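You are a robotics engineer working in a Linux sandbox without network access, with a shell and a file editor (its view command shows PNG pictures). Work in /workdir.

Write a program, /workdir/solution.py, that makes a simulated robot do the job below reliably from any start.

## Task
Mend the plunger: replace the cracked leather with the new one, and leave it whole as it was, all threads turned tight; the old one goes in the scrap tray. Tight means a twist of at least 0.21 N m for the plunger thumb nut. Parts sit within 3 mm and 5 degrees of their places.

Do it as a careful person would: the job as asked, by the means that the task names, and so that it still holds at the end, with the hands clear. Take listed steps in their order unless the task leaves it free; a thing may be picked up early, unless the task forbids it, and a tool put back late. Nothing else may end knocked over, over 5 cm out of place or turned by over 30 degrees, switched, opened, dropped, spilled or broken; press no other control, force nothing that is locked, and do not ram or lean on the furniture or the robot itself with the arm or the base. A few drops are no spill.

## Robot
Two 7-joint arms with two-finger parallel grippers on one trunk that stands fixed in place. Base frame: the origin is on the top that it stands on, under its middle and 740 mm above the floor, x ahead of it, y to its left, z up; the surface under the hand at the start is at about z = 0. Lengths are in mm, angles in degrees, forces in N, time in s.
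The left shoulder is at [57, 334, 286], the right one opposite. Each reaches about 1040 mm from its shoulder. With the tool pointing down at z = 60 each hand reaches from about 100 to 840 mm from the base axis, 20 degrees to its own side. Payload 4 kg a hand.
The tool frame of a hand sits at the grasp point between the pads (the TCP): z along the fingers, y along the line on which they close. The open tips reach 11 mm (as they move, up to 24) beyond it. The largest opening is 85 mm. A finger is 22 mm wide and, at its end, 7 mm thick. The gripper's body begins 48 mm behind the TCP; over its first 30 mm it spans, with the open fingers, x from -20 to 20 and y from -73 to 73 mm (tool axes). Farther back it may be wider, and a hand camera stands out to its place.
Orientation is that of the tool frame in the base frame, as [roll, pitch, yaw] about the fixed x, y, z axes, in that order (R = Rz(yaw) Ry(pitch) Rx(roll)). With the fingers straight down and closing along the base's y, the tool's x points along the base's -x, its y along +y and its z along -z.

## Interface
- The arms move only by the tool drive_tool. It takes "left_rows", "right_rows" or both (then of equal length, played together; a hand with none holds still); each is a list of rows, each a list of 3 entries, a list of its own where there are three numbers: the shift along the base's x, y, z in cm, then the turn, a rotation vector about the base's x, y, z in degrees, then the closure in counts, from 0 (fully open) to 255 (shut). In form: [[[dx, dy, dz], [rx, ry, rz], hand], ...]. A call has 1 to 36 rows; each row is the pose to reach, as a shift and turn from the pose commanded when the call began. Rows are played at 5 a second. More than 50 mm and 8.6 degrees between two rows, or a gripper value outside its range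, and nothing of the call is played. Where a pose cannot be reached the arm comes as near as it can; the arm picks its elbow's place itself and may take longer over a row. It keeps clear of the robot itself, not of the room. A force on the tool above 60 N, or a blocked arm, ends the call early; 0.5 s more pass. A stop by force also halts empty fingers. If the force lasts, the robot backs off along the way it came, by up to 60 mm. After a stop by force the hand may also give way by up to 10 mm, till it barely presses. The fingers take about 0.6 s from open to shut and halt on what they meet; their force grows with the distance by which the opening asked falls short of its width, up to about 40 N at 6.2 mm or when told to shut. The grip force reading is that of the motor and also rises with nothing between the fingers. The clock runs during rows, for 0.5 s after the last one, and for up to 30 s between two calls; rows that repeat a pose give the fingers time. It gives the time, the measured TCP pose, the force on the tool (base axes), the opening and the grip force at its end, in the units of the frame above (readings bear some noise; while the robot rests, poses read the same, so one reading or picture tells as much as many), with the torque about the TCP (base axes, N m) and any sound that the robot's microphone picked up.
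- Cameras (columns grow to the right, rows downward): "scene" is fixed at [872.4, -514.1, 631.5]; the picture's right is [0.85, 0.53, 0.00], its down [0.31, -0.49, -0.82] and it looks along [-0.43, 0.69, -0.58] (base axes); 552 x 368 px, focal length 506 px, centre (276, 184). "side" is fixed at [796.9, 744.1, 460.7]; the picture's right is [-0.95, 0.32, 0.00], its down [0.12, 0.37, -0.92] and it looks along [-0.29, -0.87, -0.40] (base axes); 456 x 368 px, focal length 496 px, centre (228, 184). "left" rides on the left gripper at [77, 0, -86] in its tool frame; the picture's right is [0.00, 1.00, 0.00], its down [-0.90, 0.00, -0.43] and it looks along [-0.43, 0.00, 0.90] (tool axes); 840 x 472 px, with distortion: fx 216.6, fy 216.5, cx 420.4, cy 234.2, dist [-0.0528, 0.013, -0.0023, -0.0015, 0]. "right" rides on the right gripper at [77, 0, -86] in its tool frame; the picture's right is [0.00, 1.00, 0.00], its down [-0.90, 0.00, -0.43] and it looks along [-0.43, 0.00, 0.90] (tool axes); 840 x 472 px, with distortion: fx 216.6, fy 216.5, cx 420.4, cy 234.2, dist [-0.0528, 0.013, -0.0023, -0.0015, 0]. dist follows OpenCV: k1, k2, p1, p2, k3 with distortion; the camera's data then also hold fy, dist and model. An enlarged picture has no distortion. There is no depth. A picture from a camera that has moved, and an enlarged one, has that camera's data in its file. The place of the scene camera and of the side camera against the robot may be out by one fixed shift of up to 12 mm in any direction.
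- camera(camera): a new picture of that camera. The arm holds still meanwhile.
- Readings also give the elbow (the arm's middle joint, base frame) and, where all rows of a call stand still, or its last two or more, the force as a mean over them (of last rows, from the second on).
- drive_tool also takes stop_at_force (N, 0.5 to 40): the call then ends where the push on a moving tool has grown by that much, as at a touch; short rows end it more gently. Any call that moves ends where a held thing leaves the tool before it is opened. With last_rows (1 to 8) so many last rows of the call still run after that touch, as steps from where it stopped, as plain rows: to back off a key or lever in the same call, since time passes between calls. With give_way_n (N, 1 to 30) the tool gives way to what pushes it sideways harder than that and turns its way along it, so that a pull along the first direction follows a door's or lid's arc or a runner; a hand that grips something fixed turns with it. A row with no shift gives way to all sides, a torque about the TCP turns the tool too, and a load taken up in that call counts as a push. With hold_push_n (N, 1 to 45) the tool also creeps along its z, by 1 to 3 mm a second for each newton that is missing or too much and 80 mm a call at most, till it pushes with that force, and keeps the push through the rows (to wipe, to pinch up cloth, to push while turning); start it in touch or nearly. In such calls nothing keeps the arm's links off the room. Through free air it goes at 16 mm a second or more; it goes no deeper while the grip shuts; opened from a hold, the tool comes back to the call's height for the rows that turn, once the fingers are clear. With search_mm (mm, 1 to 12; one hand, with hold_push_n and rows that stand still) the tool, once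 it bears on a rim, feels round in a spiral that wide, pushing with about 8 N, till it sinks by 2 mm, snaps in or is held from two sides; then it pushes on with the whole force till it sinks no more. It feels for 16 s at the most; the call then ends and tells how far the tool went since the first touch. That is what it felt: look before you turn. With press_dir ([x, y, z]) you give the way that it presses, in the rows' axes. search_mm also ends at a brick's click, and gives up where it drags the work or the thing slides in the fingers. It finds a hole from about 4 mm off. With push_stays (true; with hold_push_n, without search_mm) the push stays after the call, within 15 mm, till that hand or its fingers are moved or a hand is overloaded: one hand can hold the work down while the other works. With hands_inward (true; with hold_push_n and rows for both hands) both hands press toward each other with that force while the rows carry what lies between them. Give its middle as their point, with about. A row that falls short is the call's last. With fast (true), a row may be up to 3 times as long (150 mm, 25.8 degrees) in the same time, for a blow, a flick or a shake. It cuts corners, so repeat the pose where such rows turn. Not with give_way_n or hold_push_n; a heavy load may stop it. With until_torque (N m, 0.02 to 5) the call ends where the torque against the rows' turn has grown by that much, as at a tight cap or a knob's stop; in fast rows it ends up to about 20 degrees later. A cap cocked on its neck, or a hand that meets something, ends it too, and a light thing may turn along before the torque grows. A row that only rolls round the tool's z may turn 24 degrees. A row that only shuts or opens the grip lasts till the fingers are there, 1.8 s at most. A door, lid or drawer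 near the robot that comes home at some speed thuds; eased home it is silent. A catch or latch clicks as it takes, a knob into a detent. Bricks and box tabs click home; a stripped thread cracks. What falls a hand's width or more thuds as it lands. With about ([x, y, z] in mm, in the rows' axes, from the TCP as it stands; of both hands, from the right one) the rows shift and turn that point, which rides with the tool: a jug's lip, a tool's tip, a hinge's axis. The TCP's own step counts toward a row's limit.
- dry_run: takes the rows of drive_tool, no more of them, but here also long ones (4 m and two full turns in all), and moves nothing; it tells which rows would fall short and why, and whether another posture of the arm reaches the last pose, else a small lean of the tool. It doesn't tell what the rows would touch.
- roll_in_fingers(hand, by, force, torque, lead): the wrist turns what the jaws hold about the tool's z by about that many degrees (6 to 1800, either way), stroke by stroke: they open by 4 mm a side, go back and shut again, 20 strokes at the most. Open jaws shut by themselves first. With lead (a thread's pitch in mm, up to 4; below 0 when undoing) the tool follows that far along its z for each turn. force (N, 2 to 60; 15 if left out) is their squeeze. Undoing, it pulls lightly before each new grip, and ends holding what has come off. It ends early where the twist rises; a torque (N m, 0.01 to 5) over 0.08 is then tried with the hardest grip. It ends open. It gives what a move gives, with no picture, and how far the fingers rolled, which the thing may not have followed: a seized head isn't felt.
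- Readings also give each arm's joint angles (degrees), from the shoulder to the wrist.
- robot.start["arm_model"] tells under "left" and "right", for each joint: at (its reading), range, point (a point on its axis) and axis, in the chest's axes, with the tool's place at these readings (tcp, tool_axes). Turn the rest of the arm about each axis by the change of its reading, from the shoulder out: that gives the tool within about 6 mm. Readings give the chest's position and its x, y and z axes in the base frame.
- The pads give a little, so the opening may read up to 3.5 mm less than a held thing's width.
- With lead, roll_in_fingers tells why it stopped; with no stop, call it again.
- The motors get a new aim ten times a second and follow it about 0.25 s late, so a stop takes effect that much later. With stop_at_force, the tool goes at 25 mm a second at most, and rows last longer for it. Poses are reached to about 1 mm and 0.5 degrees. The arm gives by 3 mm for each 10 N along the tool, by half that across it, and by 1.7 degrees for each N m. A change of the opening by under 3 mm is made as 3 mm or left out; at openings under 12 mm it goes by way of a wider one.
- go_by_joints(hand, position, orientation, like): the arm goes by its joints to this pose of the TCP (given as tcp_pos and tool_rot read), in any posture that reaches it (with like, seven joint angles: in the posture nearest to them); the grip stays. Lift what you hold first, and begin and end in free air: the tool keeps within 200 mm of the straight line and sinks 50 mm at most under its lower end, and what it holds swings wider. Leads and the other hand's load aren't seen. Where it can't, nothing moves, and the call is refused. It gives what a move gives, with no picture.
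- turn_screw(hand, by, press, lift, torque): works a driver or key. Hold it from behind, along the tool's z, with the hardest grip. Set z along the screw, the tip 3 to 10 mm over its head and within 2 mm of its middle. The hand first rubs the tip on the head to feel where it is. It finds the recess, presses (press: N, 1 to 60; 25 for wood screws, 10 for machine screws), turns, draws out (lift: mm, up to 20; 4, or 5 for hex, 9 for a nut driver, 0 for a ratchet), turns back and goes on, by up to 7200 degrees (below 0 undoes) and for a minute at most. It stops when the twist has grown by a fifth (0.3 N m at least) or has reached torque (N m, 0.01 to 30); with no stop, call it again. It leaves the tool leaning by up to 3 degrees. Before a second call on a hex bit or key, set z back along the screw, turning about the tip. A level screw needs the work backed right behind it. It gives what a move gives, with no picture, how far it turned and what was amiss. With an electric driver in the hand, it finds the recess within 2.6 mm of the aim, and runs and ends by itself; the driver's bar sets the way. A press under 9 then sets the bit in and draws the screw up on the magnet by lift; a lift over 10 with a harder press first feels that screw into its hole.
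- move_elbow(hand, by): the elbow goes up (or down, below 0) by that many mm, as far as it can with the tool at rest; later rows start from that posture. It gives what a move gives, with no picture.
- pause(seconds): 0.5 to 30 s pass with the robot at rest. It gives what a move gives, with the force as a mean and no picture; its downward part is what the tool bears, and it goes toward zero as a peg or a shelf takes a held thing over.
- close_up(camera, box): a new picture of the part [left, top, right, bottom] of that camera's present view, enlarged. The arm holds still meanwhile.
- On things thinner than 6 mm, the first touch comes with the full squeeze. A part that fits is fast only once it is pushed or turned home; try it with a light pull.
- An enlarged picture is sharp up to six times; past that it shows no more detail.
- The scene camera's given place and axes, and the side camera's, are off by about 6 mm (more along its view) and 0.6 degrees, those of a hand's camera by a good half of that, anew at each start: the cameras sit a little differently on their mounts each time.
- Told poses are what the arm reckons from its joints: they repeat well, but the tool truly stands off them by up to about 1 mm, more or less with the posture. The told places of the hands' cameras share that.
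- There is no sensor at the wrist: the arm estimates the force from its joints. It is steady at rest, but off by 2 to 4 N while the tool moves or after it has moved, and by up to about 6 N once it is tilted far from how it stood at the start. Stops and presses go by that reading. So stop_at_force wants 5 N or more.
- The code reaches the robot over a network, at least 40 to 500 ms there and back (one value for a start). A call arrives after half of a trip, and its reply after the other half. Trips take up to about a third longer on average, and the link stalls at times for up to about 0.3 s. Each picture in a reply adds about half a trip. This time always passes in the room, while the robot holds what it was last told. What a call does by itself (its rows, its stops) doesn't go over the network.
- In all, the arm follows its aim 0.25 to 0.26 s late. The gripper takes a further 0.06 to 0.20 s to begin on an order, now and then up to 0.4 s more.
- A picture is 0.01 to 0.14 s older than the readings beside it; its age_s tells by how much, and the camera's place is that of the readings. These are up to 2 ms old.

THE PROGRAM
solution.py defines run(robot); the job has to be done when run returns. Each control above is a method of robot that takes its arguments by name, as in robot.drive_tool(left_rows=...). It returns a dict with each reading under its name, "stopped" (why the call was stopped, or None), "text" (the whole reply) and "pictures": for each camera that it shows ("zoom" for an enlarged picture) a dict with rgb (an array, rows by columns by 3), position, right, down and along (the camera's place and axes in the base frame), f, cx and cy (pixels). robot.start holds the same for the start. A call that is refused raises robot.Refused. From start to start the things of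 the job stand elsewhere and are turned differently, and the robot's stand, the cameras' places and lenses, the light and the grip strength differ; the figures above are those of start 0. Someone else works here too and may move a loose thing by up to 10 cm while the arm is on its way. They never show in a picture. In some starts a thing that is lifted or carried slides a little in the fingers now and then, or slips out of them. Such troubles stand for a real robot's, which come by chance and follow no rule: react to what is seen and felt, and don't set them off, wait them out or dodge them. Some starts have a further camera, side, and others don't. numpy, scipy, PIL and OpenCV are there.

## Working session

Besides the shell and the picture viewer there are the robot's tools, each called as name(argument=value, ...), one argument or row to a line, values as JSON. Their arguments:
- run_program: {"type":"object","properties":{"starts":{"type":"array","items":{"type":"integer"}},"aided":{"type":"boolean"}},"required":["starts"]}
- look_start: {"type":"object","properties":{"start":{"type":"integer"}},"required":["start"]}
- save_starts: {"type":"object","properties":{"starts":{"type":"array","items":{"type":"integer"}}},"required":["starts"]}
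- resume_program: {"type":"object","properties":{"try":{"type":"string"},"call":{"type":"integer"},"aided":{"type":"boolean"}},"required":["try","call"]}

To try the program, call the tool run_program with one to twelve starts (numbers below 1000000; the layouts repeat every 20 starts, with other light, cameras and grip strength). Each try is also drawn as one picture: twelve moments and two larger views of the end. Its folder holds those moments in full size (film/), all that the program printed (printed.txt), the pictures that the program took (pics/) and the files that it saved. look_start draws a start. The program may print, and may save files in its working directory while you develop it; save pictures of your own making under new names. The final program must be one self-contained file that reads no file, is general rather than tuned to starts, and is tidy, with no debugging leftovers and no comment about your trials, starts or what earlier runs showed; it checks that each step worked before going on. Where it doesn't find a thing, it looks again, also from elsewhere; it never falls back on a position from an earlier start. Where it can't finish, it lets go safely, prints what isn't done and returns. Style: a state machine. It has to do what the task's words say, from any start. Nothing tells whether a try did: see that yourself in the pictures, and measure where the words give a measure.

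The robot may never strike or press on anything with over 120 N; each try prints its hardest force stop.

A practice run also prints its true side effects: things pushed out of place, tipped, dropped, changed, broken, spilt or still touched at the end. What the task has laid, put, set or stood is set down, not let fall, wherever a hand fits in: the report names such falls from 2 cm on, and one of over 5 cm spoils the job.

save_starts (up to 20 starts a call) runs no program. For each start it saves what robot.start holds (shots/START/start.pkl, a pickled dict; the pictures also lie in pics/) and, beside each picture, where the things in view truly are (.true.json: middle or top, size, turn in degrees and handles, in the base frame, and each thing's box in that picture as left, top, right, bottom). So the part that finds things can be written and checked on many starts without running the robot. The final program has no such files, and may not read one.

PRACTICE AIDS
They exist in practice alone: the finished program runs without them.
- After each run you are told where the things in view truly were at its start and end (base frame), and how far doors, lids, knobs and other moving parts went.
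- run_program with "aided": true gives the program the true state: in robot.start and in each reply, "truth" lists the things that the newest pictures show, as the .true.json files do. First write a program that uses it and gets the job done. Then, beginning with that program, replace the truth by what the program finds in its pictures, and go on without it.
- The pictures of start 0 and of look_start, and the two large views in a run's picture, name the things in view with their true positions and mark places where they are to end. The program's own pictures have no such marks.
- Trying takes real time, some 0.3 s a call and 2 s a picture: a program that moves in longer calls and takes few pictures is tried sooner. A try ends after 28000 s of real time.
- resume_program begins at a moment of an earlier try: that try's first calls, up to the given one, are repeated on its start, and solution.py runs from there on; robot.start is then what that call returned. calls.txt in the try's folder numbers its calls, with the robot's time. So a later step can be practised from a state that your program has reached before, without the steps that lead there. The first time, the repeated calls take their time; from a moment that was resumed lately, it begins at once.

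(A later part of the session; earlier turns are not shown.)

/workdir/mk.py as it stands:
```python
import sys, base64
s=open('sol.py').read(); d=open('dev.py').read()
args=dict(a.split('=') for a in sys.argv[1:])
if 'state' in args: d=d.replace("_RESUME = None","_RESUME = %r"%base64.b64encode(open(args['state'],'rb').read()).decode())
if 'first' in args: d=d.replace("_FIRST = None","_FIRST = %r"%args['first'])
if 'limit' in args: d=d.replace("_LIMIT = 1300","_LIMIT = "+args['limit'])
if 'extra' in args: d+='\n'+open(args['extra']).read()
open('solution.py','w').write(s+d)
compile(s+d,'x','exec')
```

```bash
cd /workdir; ls; wc -l sol.py dev.py mk.py; sed -n 1,420p sol.py
```

```text
base.py
bundle.py
cols.py
dev.py
drop1.py
e1.py
e10.py
e2.py
e3.py
e4.py
e5.py
e6.py
e7.py
e8.py
e9.py
ed1.py
ed2.py
ed3.py
fake.py
g1.py
g2.py
holds.py
lg.sh
mk.py
mont.py
off.py
ov.py
parts.py
parts0.py
pics
runs
shots
sol.py
solution.py
start0
summ.py
t1.py
t10.py
t11.py
t2.py
t3.py
t4.py
t5.py
t6.py
t7.py
t8.py
t9.py
tmp
vis.py
vis2.py
x1.py
 1362 sol.py
  120 dev.py
    9 mk.py
 1491 total
"""Mends the plunger: takes off its thumb nut and spreader, swaps the cracked leather for the new one, puts
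spreader and nut back and turns the nut tight. The cracked leather goes into the scrap tray.

Things are found by fitting their outlines to the pictures. Lengths are in mm and angles in degrees; places are in
the base frame unless they are said to be in the tool's.
"""
from collections import Counter, namedtuple
from copy import copy
from functools import partial

import cv2
import numpy as np
from scipy.spatial.transform import Rotation

# ---------------------------------------------------------------------------------------------------- geometry

UP = np.array([0., 0., 1.])
LEVEL = np.eye(3)
DOWN = np.diag([1., -1., -1.])

# Where a thing is: the middle of its foot and its axes; for a fit also how well edges and colours agree (0 to 1).
Place = namedtuple('Place', 'foot axes edges colour', defaults=(LEVEL, 0., 0.))


def turn(vector):
    """The rotation matrix of a rotation vector."""
    return Rotation.from_rotvec(np.asarray(vector, float), degrees=True).as_matrix()


def turn_vector(matrix):
    return Rotation.from_matrix(matrix).as_rotvec(degrees=True)


def unit(vectors):
    return vectors / (np.linalg.norm(vectors, axis=-1, keepdims=True) + 1e-9)


def distance(one, other):
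    return float(np.linalg.norm(one - other))


def angle_between(one, other):
    return float(np.degrees(np.arccos(np.clip(one @ other, -1, 1))))


def turn_onto(one, other):
    """The smallest rotation that takes one direction to the other."""
    return turn(unit(np.cross(one, other) + [0, 1e-6, 0]) * angle_between(one, other))


def direction(heading):
    return np.array([np.cos(np.radians(heading)), np.sin(np.radians(heading)), 0.])


def heading_of(vector):
    return float(np.degrees(np.arctan2(vector[1], vector[0])))


def at_height(point, height):
    return np.array([point[0], point[1], height], float)


def tool_axes(heading, lean=0.):
    """The tool pointing down, its camera towards the heading, its body leaning that way by lean."""
    return turn(heading * UP) @ DOWN @ turn([0, -lean, 0])


def heading_and_tilt(axes):
    """Splits the tool's axes into a heading and a level rotation vector that tilts it away from pointing down."""
    tilt = turn_onto(-UP, axes[:, 2])
    return heading_of(tilt.T @ axes[:, 0]), turn_vector(tilt)


# ------------------------------------------------------------------------------------------------------ seeing

class Shape:
    """A turned part: its sections, as counter-clockwise (radius, height) corners, swept round its axis.

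    A corner with a third entry is too soft to show as an edge. With a core (half length, half width) the
    sections are swept round that rectangle. Swatches are (radius, height, colour) of places of known colour."""
    CELL = 0.1

    def __init__(self, sections, swatches=(), core=(0., 0.)):
        self.sections = [np.array([corner[:2] for corner in section], float) for section in sections]
        self.swatches = swatches
        self.core = np.array(core, float)
        self.scale = np.ones(3)
        corners = np.vstack(self.sections)
        self.rim, self.height = corners.max(0)
        self.radius = self.rim + np.hypot(*core)
        self.low = corners.min(0) - 1
        solid = np.zeros(((corners.max(0) + 1 - self.low) / self.CELL).astype(int)[::-1], np.uint8)
        for section in self.sections:
            cv2.fillPoly(solid, [np.round((section - self.low) / self.CELL).astype(np.int32)], 1)
        self.solid = cv2.erode(solid, np.ones((5, 5), np.uint8))
        self.spacing = max(0.8, self.radius / 30)
        loops = [self.loop(*corner) for section in sections for corner in section if len(corner) == 2]
        self.points, self.tangents = (np.vstack(part) for part in zip(*loops))

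    def squashed(self, share):
        """The same part, squeezed along its y to that share of its width."""
        shape = copy(self)
        shape.scale = np.array([1, share, 1])
        return shape

    def loop(self, radius, height):
        """Points and tangents once round the part."""
        count = 4 * max(round(np.pi * radius / 2 / self.spacing), 0 if self.core.any() else 3)
        angles = np.linspace(0, 2 * np.pi, 2 * count + 1)[1::2]
        out = np.column_stack([np.cos(angles), np.sin(angles)])
        flat = np.sign(out) * self.core + radius * out
        for across in (0, 1):
            normals = np.outer([1, -1], np.eye(2)[across])
            for along in np.arange(-self.core[1 - across] + self.spacing / 2, self.core[1 - across], self.spacing):
                flat = np.vstack([flat, normals * (self.core + radius) + along * np.eye(2)[1 - across]])
                out = np.vstack([out, normals])
        return (np.column_stack([flat, np.full(len(flat), height)]),
                np.column_stack([-out[:, 1], out[:, 0], np.zeros(len(out))]))

    def flanks(self, eye):
        """Points and tangents of the lines where the outer walls turn away from the eye."""
        points, tangents = [np.zeros((0, 3))], [np.zeros((0, 3))]
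        for section in [] if self.core.any() else self.sections:
            for (r0, z0), (r1, z1) in zip(section, np.roll(section, -1, 0)):
                if z1 - z0 < 2:
                    continue
                cosine = (r0 + (r1 - r0) / (z1 - z0) * (eye[2] - z0)) / (np.hypot(*eye[:2]) + 1e-6)
                if abs(cosine) > 0.95:
                    continue
                for heading in heading_of(eye) + np.degrees(np.arccos(cosine)) * np.array([1, -1]):
                    foot, top = r0 * direction(heading) + z0 * UP, r1 * direction(heading) + z1 * UP
                    shares = np.arange(1, z1 - z0, 2 * self.spacing)[:, None] / (z1 - z0)
                    points.append(foot + shares * (top - foot))
                    tangents.append(np.tile(unit(top - foot), (len(shares), 1)))
        return np.vstack(points), np.vstack(tangents)

    def radii(self, points):
        return np.linalg.norm(np.maximum(np.abs(points[..., :2]) - self.core, 0), axis=-1)

    def visible(self, points, eye):
        """Which of its own points the part does not hide from the eye."""
        steps = 0.5 + np.linspace(0, 1, 50) ** 1.5 * np.hypot(self.height, 2 * self.radius)
        rays = points[:, None] + unit(eye - points)[:, None] * steps[:, None]
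        columns = np.clip((self.radii(rays) - self.low[0]) / self.CELL + 0.5, 0, self.solid.shape[1] - 1)
        rows = np.clip((rays[..., 2] - self.low[1]) / self.CELL + 0.5, 0, self.solid.shape[0] - 1)
        return self.solid[rows.astype(int), columns.astype(int)].max(1) == 0

    def edges(self, place, eye):
        """The edges seen from the eye, as points and tangents."""
        eye, axes = (eye - place.foot) @ place.axes / self.scale, place.axes * self.scale
        points, tangents = (np.vstack(pair) for pair in zip((self.points, self.tangents), self.flanks(eye)))
        seen = self.visible(points, eye)
        return place.foot + points[seen] @ axes.T, tangents[seen] @ axes.T

    def patches(self, place, eye):
        """The swatches seen from the eye, as (points, colour)."""
        for radius, height, colour in self.swatches:
            points = self.loop(radius, height)[0]
            points = points[self.visible(points, (eye - place.foot) @ place.axes)]
            if len(points) > 8:
                yield place.foot + points[::len(points) // 8] @ (place.axes * self.scale).T, colour

    def middle(self, place):
        return place.foot + place.axes[:, 2] * self.height / 2

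    def gap(self, place, points):
        """How far the points lie beside or above the part."""
        beside = self.radii((points - self.middle(place)) @ (place.axes if self.core.any() else LEVEL)) - self.rim
        top = (place.foot + self.points @ place.axes.T)[:, 2].max()
        return np.maximum(beside, points[..., 2] - top)


class View:
    """An undistorted picture with its camera, which sits by shift off its told place."""

    def __init__(self, picture, shift=(0., 0., 0.)):
        self.eye = np.array(picture['position'], float) + shift
        self.axes = np.array([picture[name] for name in ('right', 'down', 'along')], float)
        self.f = picture['f']
        self.centre = np.array([picture['cx'], picture['cy']]) - 0.5
        smooth = cv2.GaussianBlur(np.asarray(picture['rgb'], np.float32), (0, 0), 1.2)
        dx, dy = cv2.Sobel(smooth, -1, 1, 0, scale=0.45), cv2.Sobel(smooth, -1, 0, 1, scale=0.45)
        xx, yy, xy = (dx * dx).mean(2), (dy * dy).mean(2), (dx * dy).mean(2)
        faint = (4 + 0.05 * smooth.mean(2)) ** 2
        self.slope = np.dstack([xx - yy, 2 * xy, xx + yy, faint])
        red, green, blue = (smooth + 4).transpose(2, 0, 1)
        self.tint = np.dstack([(red - green) / (red + green), (green - blue) / (green + blue), smooth.max(2)])

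    def pixels(self, points):
        local = (points - self.eye) @ self.axes.T
        return self.centre + self.f * local[..., :2] / np.maximum(local[..., 2:], 1.)

    def scale(self, point):
        """Pixels for a millimetre at that point."""
        return self.f / max((point - self.eye) @ self.axes[2], 30.)

    def normals(self, points, tangents):
        """The normals of edges in the picture, and the same with their angles doubled."""
        dx, dy = unit(self.pixels(points + 0.1 * tangents) - self.pixels(points)).T
        return np.column_stack([dy, -dx]), np.column_stack([dy * dy - dx * dx, -2 * dx * dy])

    @staticmethod
    def sample(image, pixels):
        """The image's values at rows of pixels; zero outside the picture."""
        pixels = pixels.astype(np.float32)
        return np.concatenate([cv2.remap(image, pixels[row:row + 30000], None, cv2.INTER_LINEAR)
                               for row in range(0, len(pixels), 30000)])

    def likeness(self, colour, points):
        """How well each row of points keeps within one of a colour's sets of bounds."""
        tint = self.sample(self.tint, self.pixels(points))
        misfits = []
        for bounds in colour:
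            low, high = np.array(bounds, np.float32).T
            beyond = np.maximum(np.maximum(low - tint, tint - high), 0) / np.array([0.03, 0.04, 15], np.float32)
            misfits.append((beyond ** 2).sum(-1))
        return (np.exp(-0.5 * np.min(misfits, 0)) * (tint[..., 2] > 0)).mean(1)

    def colour_match(self, shape, place, shifts):
        """The mean likeness of the shape's swatches, for each shift of its place."""
        shares = [self.likeness(colour, points + shifts[:, None]) for points, colour in shape.patches(place, self.eye)]
        return np.mean(shares, 0) if shares else np.full(len(shifts), 0.5)

    def nearest_edges(self, points, tangents, reach):
        """For each point: its normal, how many pixels along it the picture has a like edge, and how clear that is."""
        normals, doubled = self.normals(points, tangents)
        steps = np.arange(-np.ceil(reach) - 1, np.ceil(reach) + 2)
        slope = self.sample(self.slope, self.pixels(points)[:, None] + normals[:, None] * steps[:, None])
        aligned = (slope[..., :2] * doubled[:, None]).sum(-1)
        strength = np.sqrt(np.maximum(aligned + slope[..., 2], 0))
        before, here, after = strength[:, :-2], strength[:, 1:-1], strength[:, 2:]
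        clear = np.maximum(aligned / (slope[..., 2] + slope[..., 3] + 1e-3), 0)[:, 1:-1]
        clear = clear * ((here >= before) & (here > after))
        best = np.argmax(clear * np.exp(-0.5 * (steps[1:-1] / reach) ** 2), 1)
        pick = np.arange(len(points)), best
        between = 0.5 * (before[pick] - after[pick]) / np.minimum(before[pick] - 2 * here[pick] + after[pick], -1e-6)
        return normals, steps[1:-1][best] + np.clip(between, -0.5, 0.5), clear[pick]

    def refine(self, shape, place, doubt, reach):
        """Moves the shape by up to about reach till its edges lie on the picture's.

        doubt tells how far it may be off along and about the base's axes."""
        scale = self.scale(place.foot)
        finest = max(0.4 * shape.spacing * scale, 1.5)
        stiffness = 1 / np.maximum(doubt, 0.01) ** 2
        moved = np.zeros(6)
        for span in np.geomspace(max(reach * scale, finest), finest, 7):
            points, tangents = shape.edges(place, self.eye)
            normals, offsets, clear = self.nearest_edges(points, tangents, span)
            local = (points - self.eye) @ self.axes.T
            depth = np.maximum(local[:, 2:], 1.)
            across = np.hstack([normals, -(normals * local[:, :2]).sum(1, keepdims=True) / depth])
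            by_shift = self.f / depth * (across @ self.axes)
            jacobian = np.hstack([by_shift, np.radians(np.cross(points - place.foot, by_shift))])
            step = np.zeros(6)
            for _ in range(3):
                trust = clear / (1 + ((offsets - jacobian @ step) / (0.5 * span)) ** 2)
                weighted = jacobian.T * trust * 250 / len(points) / span ** 2
                step = np.linalg.solve(weighted @ jacobian + np.diag(stiffness), weighted @ offsets - stiffness * moved)
            moved += step
            place = Place(place.foot + step[:3], turn(step[3:]) @ place.axes)
        found = np.minimum(1.6 * clear, 1) * np.exp(-0.5 * ((offsets - jacobian @ step) / finest) ** 2)
        return place._replace(edges=found.mean(), colour=self.colour_match(shape, place, np.zeros((1, 3)))[0])

    def candidates(self, shape, places, radius, step, count, allowed):
        """The likeliest among the places shifted level by up to the radius."""
        ticks = np.arange(-int(radius / step), int(radius / step) + 1) * step
        grid = np.stack(np.meshgrid(ticks, ticks, [0.]), -1).reshape(-1, 3)
        grid = grid[np.linalg.norm(grid, axis=1) <= radius]
        if allowed is not None:
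            grid = grid[allowed(shape.middle(places[0]) + grid)]
        grain = self.slope[..., :2] / (self.slope[..., 2:3] + self.slope[..., 3:])
        grain = cv2.GaussianBlur(grain, (0, 0), max(0.4 * step * self.scale(places[0].foot), 0.5))
        scored = []
        for place in places if len(grid) else []:
            colour = self.colour_match(shape, place, grid)
            likely = colour >= 0.5 * colour.max()
            shifts, colour = grid[likely], colour[likely]
            points, tangents = shape.edges(place, self.eye)
            points, tangents = (part[::max(1, len(points) // 150)] for part in (points, tangents))
            along = self.sample(grain, self.pixels(points + shifts[:, None])) * self.normals(points, tangents)[1]
            score = along.sum(-1).mean(1) * (0.5 + colour)
            for _ in range(count):
                best = np.argmax(score)
                if score[best] > 0:
                    scored.append((score[best], Place(place.foot + shifts[best], place.axes)))
                score[np.linalg.norm(shifts - shifts[best], axis=1) < 2.5 * step] = 0
        return [place for _, place in sorted(scored, key=lambda entry: -entry[0])[:count]]

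    def find(self, shape, places, radius, step, doubt, count=4, allowed=None):
        """The best fit of the shape within the radius of any of the places."""
        fits = [self.refine(shape, place, doubt, 1.5 * step)
                for place in self.candidates(shape, places, radius, step, count, allowed)]
        return max(fits, key=merit, default=Place(places[0].foot))


def merit(fit):
    return fit.edges * (0.5 + 0.5 * fit.colour)


def sure(fit, edges=0.5):
    return fit.edges >= edges and fit.colour >= 0.45


# -------------------------------------------------------------------------------------------------- the things

# Colours, as sets of bounds of redness, yellowness and brightness; further sets are for deep shade and for glare.
ORANGE = [((0.13, 0.45), (0.16, 0.6), (25, 255))]
BRASS = [((0.0, 0.25), (0.14, 0.75), (20, 255)), ((0.2, 0.42), (0.48, 0.75), (20, 110)),
         ((-0.02, 0.06), (0.04, 0.2), (228, 255))]
IRON = [((-0.05, 0.06), (-0.05, 0.09), (20, 255)), ((-0.05, 0.11), (-0.05, 0.16), (5, 60))]
BLACK = [((-0.08, 0.1), (-0.08, 0.14), (0, 100)), ((-0.08, 0.45), (-0.08, 0.2), (0, 25))]
RED = [((0.2, 0.6), (-0.02, 0.15), (50, 255))]
SLATE = [((-0.1, 0.02), (-0.12, 0.05), (40, 180))]
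WOOD = [((0.0, 0.1), (0.04, 0.17), (100, 255))]
FELT = [((-0.2, -0.03), (0.0, 0.17), (50, 220))]
GROUND = [((-0.2, 0.11), (-0.12, 0.2), (40, 255))] + RED

SOFT = 'soft'
NUT_SECTION = [(5.45, 0), (9, 0), (9, 4), (15.83, 4), (15.83, 14), (5.45, 14)]
SPREADER_SECTION = [(5.45, 0), (19.7, 0), (20.5, 5.9), (13.4, 7), (12, 8.5, SOFT), (12, 25.4, SOFT), (11.4, 26),
                    (5.45, 26)]
CUP_SECTION = [(11.2, 0), (24.3, 0, SOFT), (25.5, 2), (25.95, 16.8), (23.6, 16.8), (22.25, 4.85), (21, 3.3, SOFT),
               (11.1, 3.3)]
STUD_SECTION = [(-1, -6.3, SOFT), (22.7, -6.3), (22.7, -0.2), (10.4, 0.3), (9.3, 3), (4.6, 3), (4.6, 28, SOFT),
                (5, 28.5, SOFT), (5, 39, SOFT), (4, 40), (-1, 40, SOFT)]

BOARD_TOP = 9.
BLOCK_TOP = 25.
TRAY_FLOOR = 4.
FLANGE = BOARD_TOP + 49         # the height of the plunger's flange, from which its seats are counted
STUD_TOP = 40.
THREAD_LENGTH = 9.              # how far the nut travels between its seat and the start of the thread
PITCH = 1.5
TWIST_NEEDED = 0.21
TWIST_WANTED = 0.32
FLYING = FLANGE + 53            # the fingers and their load travel above this height

# A thing to be found. For a part that is handled: the opening at which it is held upright, the opening asked for
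# that, how far above its foot the fingertips then hold it, how far above its foot it is widest, and its seat on
# the plunger.
Thing = namedtuple('Thing', 'name shape width shut tips waist seat', defaults=(None,) * 5)

BOARD = Thing('work board', Shape([[(-1, 0, SOFT), (0.1, 0, SOFT), (0.1, BOARD_TOP), (-1, BOARD_TOP, SOFT)]],
                                  [(-15, BOARD_TOP, WOOD), (25, 0, FELT)], (230, 120)))
BLOCK = Thing('plunger', Shape([[(-1, 0, SOFT), (3, 0), (3, 23, SOFT), (2.6, 24.4), (1, BLOCK_TOP, SOFT),
                                 (-1, BLOCK_TOP, SOFT)]], [(-5, BLOCK_TOP, SLATE)], (57, 42)))
TRAY = Thing('scrap tray', Shape([[(-1, 0, SOFT), (12, 0), (12, 27.3), (9.3, 27.3), (9, TRAY_FLOOR, SOFT),
                                   (-1, TRAY_FLOOR, SOFT)]], [(2, TRAY_FLOOR, RED), (10, 27.3, RED)], (38, 38)))
NUT = Thing('thumb nut', Shape([NUT_SECTION], [(10.5, 14, BRASS), (12.5, 4, BRASS)]), 31.2, 0, 3.5, 9, 29)
SPREADER = Thing('spreader', Shape([SPREADER_SECTION], [(17, 6.5, IRON), (8.5, 26, IRON), (12, 0, IRON)]),
                 23.9, 0, 14.5, 5, 3)
NEW = Thing('new leather', Shape([CUP_SECTION], [(17, 3.3, ORANGE), (25.8, 10, ORANGE), (17, 0, ORANGE)]),
            49, 43.4, 4, 9, 0)
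OLD = Thing('cracked leather', Shape([CUP_SECTION], [(17, 3.3, BLACK), (25.8, 10, BLACK), (17, 0, BLACK)]),
            49, 43.4, 4, 9, 0)
AS_FOUND = (OLD, SPREADER, NUT)
MENDED = (NEW, SPREADER, NUT)


def plunger_shape(stack, nut_lift=0.):
    """The plunger's flange and stud with these parts on them."""
    sections, swatches = [STUD_SECTION], [] if stack else [(17, 0, BRASS)]
    for part in stack:
        seat = part.seat + nut_lift * (part is NUT)
        section = {NUT: NUT_SECTION, SPREADER: SPREADER_SECTION}.get(part, CUP_SECTION)
        sections.append([(corner[0], corner[1] + seat, *corner[2:]) for corner in section])
        swatches += [(radius, height + seat, colour) for radius, height, colour in part.shape.swatches]
    return Shape(sections, swatches)


def lowest(part, place):
    """The height of the part's lowest point."""
    return (place.foot + part.shape.points @ place.axes.T)[:, 2].min()


def lying_places(thing, middle, ground):
    """The ways in which the thing can lie on the ground with its middle over that point."""
    shape = thing.shape
    if shape.core.any():
        span = 90 if shape.core[0] == shape.core[1] else 180
        return [Place(at_height(middle, ground), turn(heading * UP))
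                for heading in range(0, span, 5 if thing is BOARD else 10)]
    tilts = [(0, 0), (180, 0)] + [(17, heading) for heading in range(0, 360, 45)]
    tilts += [(113 if thing is SPREADER else 90, heading) for heading in range(0, 360, 20)]
    places = []
    for tilt, heading in tilts:
        axes = turn(tilt * direction(heading))
        foot = at_height(middle - axes[:, 2] * shape.height / 2, ground - lowest(thing, Place(np.zeros(3), axes)))
        places.append(Place(foot, axes))
    return places


# ------------------------------------------------------------------------------------------------------ moving

class Setback(Exception):
    """A step did not work out. The remedy is the state to go on with, if one is plain."""

    def __init__(self, reason, remedy=None):
        super().__init__(reason)
        self.remedy = remedy


class Link:
    """The robot's controls, and its latest readings."""

    def __init__(self, robot):
        self.robot = robot
        self.readings = robot.start

    def call(self, control, **arguments):
        try:
            self.readings = {**self.readings, **getattr(self.robot, control)(**arguments)}
        except self.robot.Refused as refusal:
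            raise Setback(f'{control} was refused: {refusal}') from refusal
        return self.readings

    def close_up(self, camera, picture, eye, axes, point, half):
        """An enlarged picture of what lies within half of the point; picture is an earlier one of that camera."""
        local = (point - eye) @ axes.T
```

```bash
cd /workdir; sed -n 420,900p sol.py
```

```text
        local = (point - eye) @ axes.T
        centre = np.array([picture['cx'], picture['cy']]) + picture['f'] * local[:2] / max(local[2], 30.)
        size = np.array(np.shape(picture['rgb'])[1::-1])
        rows = np.clip(picture['f'] * half * np.linalg.norm(local) / max(local[2], 30.) ** 2, 40, size[1] / 2)
        reach = size * rows / size[1]
        centre = np.clip(centre, reach, size - reach)
        box = [int(round(edge)) for edge in (*(centre - reach), *(centre + reach))]
        return self.call('close_up', camera=camera, box=box)['pictures']['zoom']


def tip_reach(opening):
    """How far the fingertips stand beyond the TCP."""
    return float(np.interp(opening, [0, 24, 32, 52, 85], [24, 23.7, 23.2, 20.5, 11]))


def hand_points(opening):
    """Points, in the tool's frame, on the outside of the fingers, the gripper, its camera and the wrist."""
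    half = opening / 2
    corners = [(11, half + 7, tip_reach(opening)), (11, half + 15, 8), (14, half + 25, -20), (20, 73, -48)]
    corners += [(45, 45, z) for z in (-130, -190, -250, -310)]
    points = [(x * sx, y * sy, z) for x, y, z in corners for sx in (-1, 0, 1) for sy in (-1, 1)]
    points += [(x, y, -80) for x in (-54, 65, 97) for y in (-25, 0, 25)]
    return np.array(points, float)


class Arm:
    """One arm with its gripper and camera."""
    WRIST = 310.            # from the TCP back to the wrist
    REACH = 722.            # from the shoulder to the wrist, with the elbow still bent
    POSTURE = [-45., 20., -50., 85., 15., 80., 0.]

    def __init__(self, link, name):
        self.link, self.name = link, name
        self.side = 1 if name == 'left' else -1
        self.shoulder = np.array([57., 334. * self.side, 286.])
        self.home = np.array([400., 380. * self.side, 380.])
        self.closure = 0
        self.aim = position, axes = self.pose()
        self.picture = link.readings['pictures'].get(name) or link.call('camera', camera=name)['pictures'][name]
        self.camera_place = (np.array(self.picture['position']) - position) @ axes
        self.camera_axes = np.array([self.picture[axis] for axis in ('right', 'down', 'along')]) @ axes
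        self.camera_shift = np.zeros(3)

    def read(self, reading):
        return np.array(self.link.readings[f'{self.name}_{reading}'], float)

    def pose(self):
        return self.read('tcp_pos'), Rotation.from_euler('xyz', self.read('tool_rot'), degrees=True).as_matrix()

    def bearing(self, point):
        """The heading at which the wrist is near the middle of its range when the hand is over the point."""
        return heading_of(point - self.shoulder)

    def stretch(self, position, axes):
        """The distance from shoulder to wrist."""
        return distance(position - self.WRIST * axes[:, 2], self.shoulder)

    def swing(self, change, position):
        """The way round, for a change of heading, that leaves the last joint nearest to its middle."""
        joint = -self.side * self.read('joint angles')[6] - self.bearing(position) + self.bearing(self.aim[0])
        short = (change + 180) % 360 - 180
        if abs(short) < 10 or abs(joint + short) < 160:
            return short
        return min((short, short - 360, short + 360), key=lambda swing: abs(joint + swing))

    def drive(self, poses, **options):
        """Plays poses as rows; tells whether a touch that was asked for ended them."""
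        start, start_axes = self.aim
        rows = [[((position - start) / 10).tolist(), turn_vector(axes @ start_axes.T).tolist(), self.closure]
                for position, axes in poses]
        stopped = self.link.call('drive_tool', **{f'{self.name}_rows': rows}, **options)['stopped']
        position, axes = self.pose()
        if stopped:
            self.aim = position, (start_axes if np.allclose(poses[-1][1], start_axes, atol=0.01) else axes)
            if 'asked' in stopped or 'until_torque' in options and 'torque' in stopped:
                return True
            raise Setback(stopped)
        aim, aim_axes = poses[-1]
        miss = turn_vector(axes @ aim_axes.T)
        if distance(position, aim) > 6 or np.linalg.norm(miss) > 4:
            self.aim = position, axes
            raise Setback(f'the {self.name} hand fell short of its aim')
        self.aim = aim + 0.35 * (position - aim), turn(0.35 * miss) @ aim_axes
        return False

    def move(self, position=None, axes=None, pace=35., **options):
        """Moves in a straight line, by pace a row; tells whether a touch that was asked for ended the move."""
        start, start_axes = self.aim
        position = start if position is None else position
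        heading, tilt = heading_and_tilt(start_axes)
        end_heading, end_tilt = heading_and_tilt(start_axes if axes is None else axes)
        swing = self.swing(end_heading - heading, position)
        turning = abs(swing) + distance(end_tilt, tilt)
        count = int(max(distance(position, start) / pace, turning / 7.5)) + 1
        poses = [(start + share * (position - start),
                  turn(tilt + share * (end_tilt - tilt)) @ tool_axes(heading + share * swing))
                 for share in np.arange(1, count + 1) / count]
        poses += poses[-1:]
        size = 36 if turning < 150 else 20
        return any(self.drive(poses[first:first + size], **options) for first in range(0, len(poses), size))

    def settle(self, position, axes):
        """Moves to the pose as exactly as the arm can."""
        for _ in range(3):
            self.move(position, axes, pace=15)
            if distance(self.pose()[0][:2], position[:2]) < 0.5:
                break

    def set_opening(self, opening):
        """Sets the opening that the next rows ask for."""
        self.closure = int(np.clip(round((85.3 - opening) / 0.335), 0, 255))

    def grip(self, opening, **options):
        """Opens or shuts the fingers; gives the opening at which they halt."""
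        self.set_opening(opening)
        self.drive([self.aim] * 3, **options)
        return float(self.read('opening'))

    def holds(self, part):
        return part.width - 4 < self.read('opening') < 2 * part.shape.radius + 3 and self.read('grip_force') > 6

    def roll(self, by, **options):
        """Turns the nut along its thread, stroke by stroke; gives the reason for an early end."""
        stopped = self.link.call('roll_in_fingers', hand=self.name, by=by, lead=float(np.copysign(PITCH, by)),
                                 **options)['stopped']
        self.aim = self.pose()
        self.set_opening(NUT.shut if self.holds(NUT) else self.read('opening'))
        return stopped or ''

    def stand_by(self):
        """Goes out of the way, high up on its own side, and takes a posture that leaves all joints room."""
        axes = tool_axes(self.bearing(self.home))
        here, here_axes = self.aim
        if distance(here, self.home) < 10:
            return
        inward = unit(at_height(self.shoulder - here, 0))
        risen = at_height(here, max(here[2], self.home[2]))
        while self.stretch(risen, here_axes) > self.REACH - 20:
            risen += 10 * inward
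        self.move(risen, pace=45)
        try:
            angles = Rotation.from_matrix(axes).as_euler('xyz', degrees=True)
            self.link.call('go_by_joints', hand=self.name, position=self.home.tolist(), orientation=angles.tolist(),
                           like=self.POSTURE)
            self.aim = self.pose()
        except Setback:
            self.move(self.home, axes)

    def view(self, point, half):
        """A close-up of what lies within half of the point."""
        position, axes = self.pose()
        picture = self.link.close_up(self.name, self.picture, self.camera_place + self.camera_shift,
                                     self.camera_axes, (point - position) @ axes, half)
        return View(picture, axes @ self.camera_shift)

    def pose_in(self, view):
        """The tool's pose at the moment of the view, which is later than the readings."""
        axes = view.axes.T @ self.camera_axes
        return view.eye - axes @ (self.camera_place + self.camera_shift), axes


# ----------------------------------------------------------------------------------------------------- holding

# A hold is a part's place in the tool's frame.
LEANS = (-50., 30.)             # how far the tool can lean over a table: camera up, camera down


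def placed(hold, position, axes):
    """Where a held part is when the tool has that pose."""
    return Place(position + axes @ hold.foot, axes @ hold.axes)


def lean_of(hold):
    """The tool's lean at which a part, held like this, is upright."""
    return float(np.degrees(np.arctan2(-hold.axes[0, 2], -hold.axes[2, 2])))


def fallen(hold):
    """Whether a part, held like this, lies across the fingers or upside down in them."""
    return abs(lean_of(hold)) > 33


def tilt_left(lean):
    """How far from upright a part is set down that would be upright at this lean of the tool."""
    lean = (lean + 180) % 360 - 180
    return abs(lean - np.clip(lean, *LEANS))


def held_width(part, hold):
    return 2 * part.shape.radius if fallen(hold) else part.width


def tilt_towards(place, heading):
    return float(np.degrees(np.arctan2(place.axes[:, 2] @ direction(heading), place.axes[2, 2])))


def upright_hold(part, lean=0.):
    """The hold on an upright part that is taken with the tool leaning."""
    axes = tool_axes(0, lean).T
    tips = np.array([lean / 4, 0, tip_reach(part.width)])
    return Place(tips - axes[:, 2] * (part.tips + abs(lean) / 8), axes)


def waist_hold(part, lean, tilt):
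    """The hold on a fallen part at its widest, as deep as keeps the fingertips off the table both when it is taken
    with this lean and tilt and when it is set down."""
    axes, width = tool_axes(0, lean - tilt).T, 2 * part.shape.radius

    def worth(grip):
        hold = Place(grip - part.waist * axes[:, 2], axes)
        room = min((hand_points(width) @ tool.T)[:, 2].min() - lowest(part, placed(hold, np.zeros(3), tool))
                   for tool in (tool_axes(0, lean), tool_axes(0, np.clip(lean_of(hold), *LEANS))))
        return 10 * min(room, 2) - grip[2] - 0.3 * abs(grip[0])

    grips = [np.array([across, 0, tip_reach(width) - depth]) for across in (-6, -3, 0, 3, 6) for depth in (2, 4, 6, 9)]
    return Place(max(grips, key=worth) - part.waist * axes[:, 2], axes)


def tool_pose(hold, place, heading):
    """The tool's position and axes that have a part, held like this, at that place."""
    axes = tool_axes(heading, tilt_towards(place, heading) + lean_of(hold))
    axes = turn_onto(axes @ hold.axes[:, 2], place.axes[:, 2]) @ axes
    return place.foot - axes @ hold.foot, axes


def resting_pose(part, hold, spot, heading):
    """The tool's position and axes that stand a held part on the spot, as nearly upright as the tool can lean."""
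    axes = tool_axes(heading, np.clip(lean_of(hold), *LEANS))
    place = placed(hold, np.zeros(3), axes)
    return spot - at_height(part.shape.middle(place), lowest(part, place)), axes


# ----------------------------------------------------------------------------------------------------- the job

class Job:
    """The state machine. Each state does one step, checks it, and gives the next state."""
    VISITS = 15             # how often a state is entered at the most
    ASIDE = 50.             # how far a loaded hand stands back to see past its load
    HOVER = 55.

    def __init__(self, robot):
        self.link = Link(robot)
        self.arms = [Arm(self.link, 'right'), Arm(self.link, 'left')]
        self.main, self.helper = self.arms
        self.fixed_cameras = {name: picture for name, picture in robot.start['pictures'].items()
                              if name in ('scene', 'side')}
        self.places = {}            # of all that lies on the table
        self.stud = None            # the middle of the plunger's flange
        self.stack = AS_FOUND       # the parts on the stud, from below
        self.held = None
        self.grasp = self.hold = None       # the held part's hold when it was gripped, and now
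        self.last_seen = None       # where a part has gone astray
        self.scrapped = self.tight = False

    def run(self):
        state, visits = self.survey, Counter()
        while state is not None:
            visits[state] += 1
            try:
                state = state() if visits[state] <= self.VISITS else self.give_up()
            except Setback as setback:
                print(f'Setback in "{state.__name__}": {setback}')
                state = setback.remedy or self.recover

    def next_step(self):
        """The state that follows from where the parts are."""
        if self.held is not None:
            if self.held is not self.due() or not self.held_well():
                return self.park
            return self.scrap if self.held is OLD else self.fit
        if self.astray() or self.due():
            return self.fetch
        if self.stack != MENDED:
            return {NUT: self.unscrew, SPREADER: self.pull_spreader, OLD: self.lift_leather}[self.stack[-1]]
        return self.inspect if self.tight else self.tighten

    def due(self):
        """The part that goes to its last place next; none while the cracked leather is on the stud."""
        if OLD in self.stack:
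            return None
        return next((part for part in MENDED if part not in self.stack), None) if self.scrapped else OLD

    def astray(self):
        """A part whose place is not known."""
        return next((part for part in (*AS_FOUND, NEW) if part not in (self.held, *self.stack, *self.places)), None)

    # ---- states

    def survey(self):
        """Finds board, plunger, tray and new leather roughly, and gives the work to the arm that reaches them best."""
        for arm in self.arms:
            arm.stand_by()
        for thing in (BOARD, BLOCK, TRAY, NEW):
            self.places[thing] = self.search(thing)

        def strain(arm):
            return max(distance(self.places[BLOCK].foot, arm.shoulder) + 60,
                       distance(self.places[NEW].foot, arm.shoulder))

        self.main, self.helper = sorted(self.arms, key=strain)
        return self.gauge

    def gauge(self):
        """Looks at the plunger from three sides, which gives its true place and that of the hand's camera."""
        arm, shape = self.main, plunger_shape(self.stack)
        arm.camera_shift = np.zeros(3)
        guess = at_height(self.places[BLOCK].foot, FLANGE)
        equations, values = [], []
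        for swing, radius in ((0, 40), (110, 25), (-110, 25), (0, 25)):
            self.travel(at_height(guess, FLYING + 28), tool_axes(arm.bearing(guess) + swing), 85)
            fit = arm.view(guess + 22 * UP, radius + 28).find(
                shape, [Place(guess + rise * UP) for rise in (-7, 0, 7)], radius, 1.5, (9, 9, 6, 0, 0, 0))
            if not sure(fit):
                raise Setback('the plunger is not where it was seen')
            equations.append(np.hstack([arm.pose()[1], -LEVEL[:, :2]]))
            values.append(FLANGE * UP - fit.foot)
            guess = fit.foot
        equations, values = np.vstack(equations[1:]), np.concatenate(values[1:])
        solved = np.linalg.lstsq(equations, values, rcond=None)[0]
        if np.abs(equations @ solved - values).max() > 1:
            raise Setback('the views of the plunger disagree')
        arm.camera_shift, self.stud = solved[:3], at_height(solved[3:], FLANGE)
        error = at_height(self.stud - self.places[BLOCK].foot, 0)
        self.places = {thing: place._replace(foot=place.foot + error) for thing, place in self.places.items()}
        return self.next_step()

    def unscrew(self):
        """Undoes the nut to the start of its thread and draws it off."""
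        arm, self.tight = self.main, False
        self.take_hold_of_nut()
        for _ in range(10):
            to_go = (THREAD_LENGTH - self.centre_on_nut()) / PITCH * 360
            if to_go > 240:
                arm.roll(-min(to_go - 120, 720), force=30)
            else:
                self.stroke(-70, 145, until_torque=0.2)
            if arm.holds(NUT) and self.draw_off_nut():
                self.taken(NUT, upright_hold(NUT))
                return self.next_step()
        raise Setback('the nut does not come off')

    def pull_spreader(self):
        """Draws the spreader off the stud while the other hand keeps the leather down."""
        arm, helper = self.main, self.helper
        heading, hold = 80 * arm.side, upright_hold(SPREADER, 20)
        self.check_stack()
        position, axes = tool_pose(hold, Place(self.stud + SPREADER.seat * UP), heading)
        self.travel(position + 45 * UP, axes, 38)
        self.close_on(SPREADER, position, axes)
        helper_axes = tool_axes(heading + 180, 50)
        at_leather = self.stud + 8 * UP - 14 * helper_axes[:, 2]
        before = at_leather - 70 * helper_axes[:, 2]
        helper.set_opening(75)
        helper.move(before + 60 * UP + 30 * direction(heading + 180), helper_axes)
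        helper.settle(before, helper_axes)
        if helper.move(at_leather, pace=6, stop_at_force=10):
            raise Setback('the helping hand met something')
        for opening in (62, 55, OLD.shut):
            helper.grip(opening, give_way_n=4)
        helper.aim = helper.pose()
        if not helper.holds(OLD):
            raise Setback('the helping hand missed the leather')
        if arm.move(position + (STUD_TOP + 5) * UP, axes, pace=3, stop_at_force=35):
            raise Setback('the spreader sticks')
        self.withdraw_helper()
        self.taken(SPREADER, hold)
        return self.next_step()

    def lift_leather(self):
        """Lifts the cracked leather off the stud, with a lean if the tray is too far for an upright hand."""
        self.check_stack()
        seat = Place(self.stud)
        hold, heading = self.choose_grasp(OLD, seat, self.places[TRAY].foot + TRAY_FLOOR * UP)
        position, axes = tool_pose(hold, seat, heading)
        self.travel(position + self.HOVER * UP, axes, OLD.width + 24)
        self.close_on(OLD, position, axes)
        if self.main.move(position + (STUD_TOP + 8) * UP, axes, pace=4, stop_at_force=12):
            raise Setback('the leather sticks')
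        self.taken(OLD, hold)
        return self.next_step()

    def fetch(self):
        """Finds a part that has gone astray, or else the one that is due, and picks it up unless it lies well."""
        part = self.astray() or self.due()
        place, hold, heading = self.locate(part)
        support = self.support(part.shape.middle(place))
        if part is OLD and support is TRAY:
            self.scrapped = True
        elif part is self.due() or support is not BOARD or fallen(hold):
            position, axes = tool_pose(hold, place, heading)
            self.close_on(part, position, axes)
            hold = self.see_hold(part, hold, lifted=False)
            self.main.move(position + 15 * UP, pace=8)
            self.taken(part, hold)
        return self.next_step()

    def park(self):
        """Sets the held part down on a free spot of the board; a fallen one is turned up as far as it can be."""
        self.set_down(*self.free_spot(), held_width(self.held, self.hold) + 14)
        return self.next_step()

    def scrap(self):
        """Sets the cracked leather down in the tray and sees that it lies there."""
        self.set_down(*self.locate_tray(self.hold), OLD.width + 10)
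        self.check_scrap()
        return self.next_step()

    def fit(self):
        """Puts the held part on the stud: leather and spreader down to their seats, the nut onto its thread."""
        arm, part = self.main, self.held
        pose_at = partial(tool_pose, self.hold, Place(self.stud + part.seat * UP))
        heading = self.choose_heading(pose_at, part.width + 12, BLOCK)[1]
        position, axes = tool_pose(self.hold, Place(at_height(self.stud, FLYING)), heading)
        self.travel(position - self.ASIDE * direction(heading), axes)
        self.check_hold()
        if not self.see_plunger():
            raise Setback('the plunger does not look as it should')
        for _ in range(3):
            hold = self.hold
            arm.settle(*tool_pose(hold, Place(self.stud + (STUD_TOP + 5) * UP), heading))
            self.check_hold()
            if distance(self.hold.foot, hold.foot) < 0.6:
                break
        if not self.held_well():
            raise Setback(f'the {part.name} sits askew in the fingers', self.park)
        seat = self.stud + (part.seat + (THREAD_LENGTH + 0.5) * (part is NUT)) * UP
        position, axes = tool_pose(self.hold, Place(seat), heading)
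        for force in (6,) if part is NUT else (8, 14):
            arm.move(position - 4 * UP, axes, pace=1.5 if part is NUT else 3, stop_at_force=force)
            short = arm.pose()[0][2] - position[2]
            if short < 1.5:
                break
        if short > (1.8 if part is NUT else 5):
            raise Setback(f'the {part.name} stopped {short:.0f} mm above its seat', self.park)
        if part is not NUT:
            arm.grip(part.width + 14)
        if part is NEW and not self.lies_flat(part):
            arm.grip(part.shut)
            raise Setback(f'the {part.name} does not lie flat on the flange', self.park)
        self.stack, self.held = self.stack + (part,), None
        if part is NUT:
            return self.screw_down
        self.rise()
        self.check_stack()
        return self.next_step()

    def tighten(self):
        """Takes up a nut that stands on its thread already."""
        self.take_hold_of_nut()
        return self.screw_down

    def screw_down(self):
        """Runs the nut down its thread, then turns it on in short strokes till the twist is ample."""
        arm = self.main
        for _ in range(8):
            stopped = arm.roll(1800, force=20, torque=0.3)
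            lift = self.centre_on_nut()
            if 'twist' in stopped and lift < 2:
                break
        else:
            raise Setback('the nut does not run down its thread')
        twist = 0.
        for count in range(8):
            self.stroke(30 - 7.4 * count, -7.4)
            loaded = arm.read('ft_torque')[2]
            arm.grip(NUT.width + 9)
            twist = max(twist, loaded - arm.read('ft_torque')[2])
            if twist >= TWIST_WANTED:
                break
        if twist < TWIST_NEEDED + 0.03:
            raise Setback(f'the nut took a twist of only {twist:.2f} N m')
        self.tight = True
        arm.grip(NUT.width + 20)
        self.rise()
        return self.next_step()

    def inspect(self):
        """Sees that the plunger is whole and the cracked leather in the tray, and takes the hands away."""
        self.check_stack()
        self.check_scrap()
        for arm in self.arms:
```

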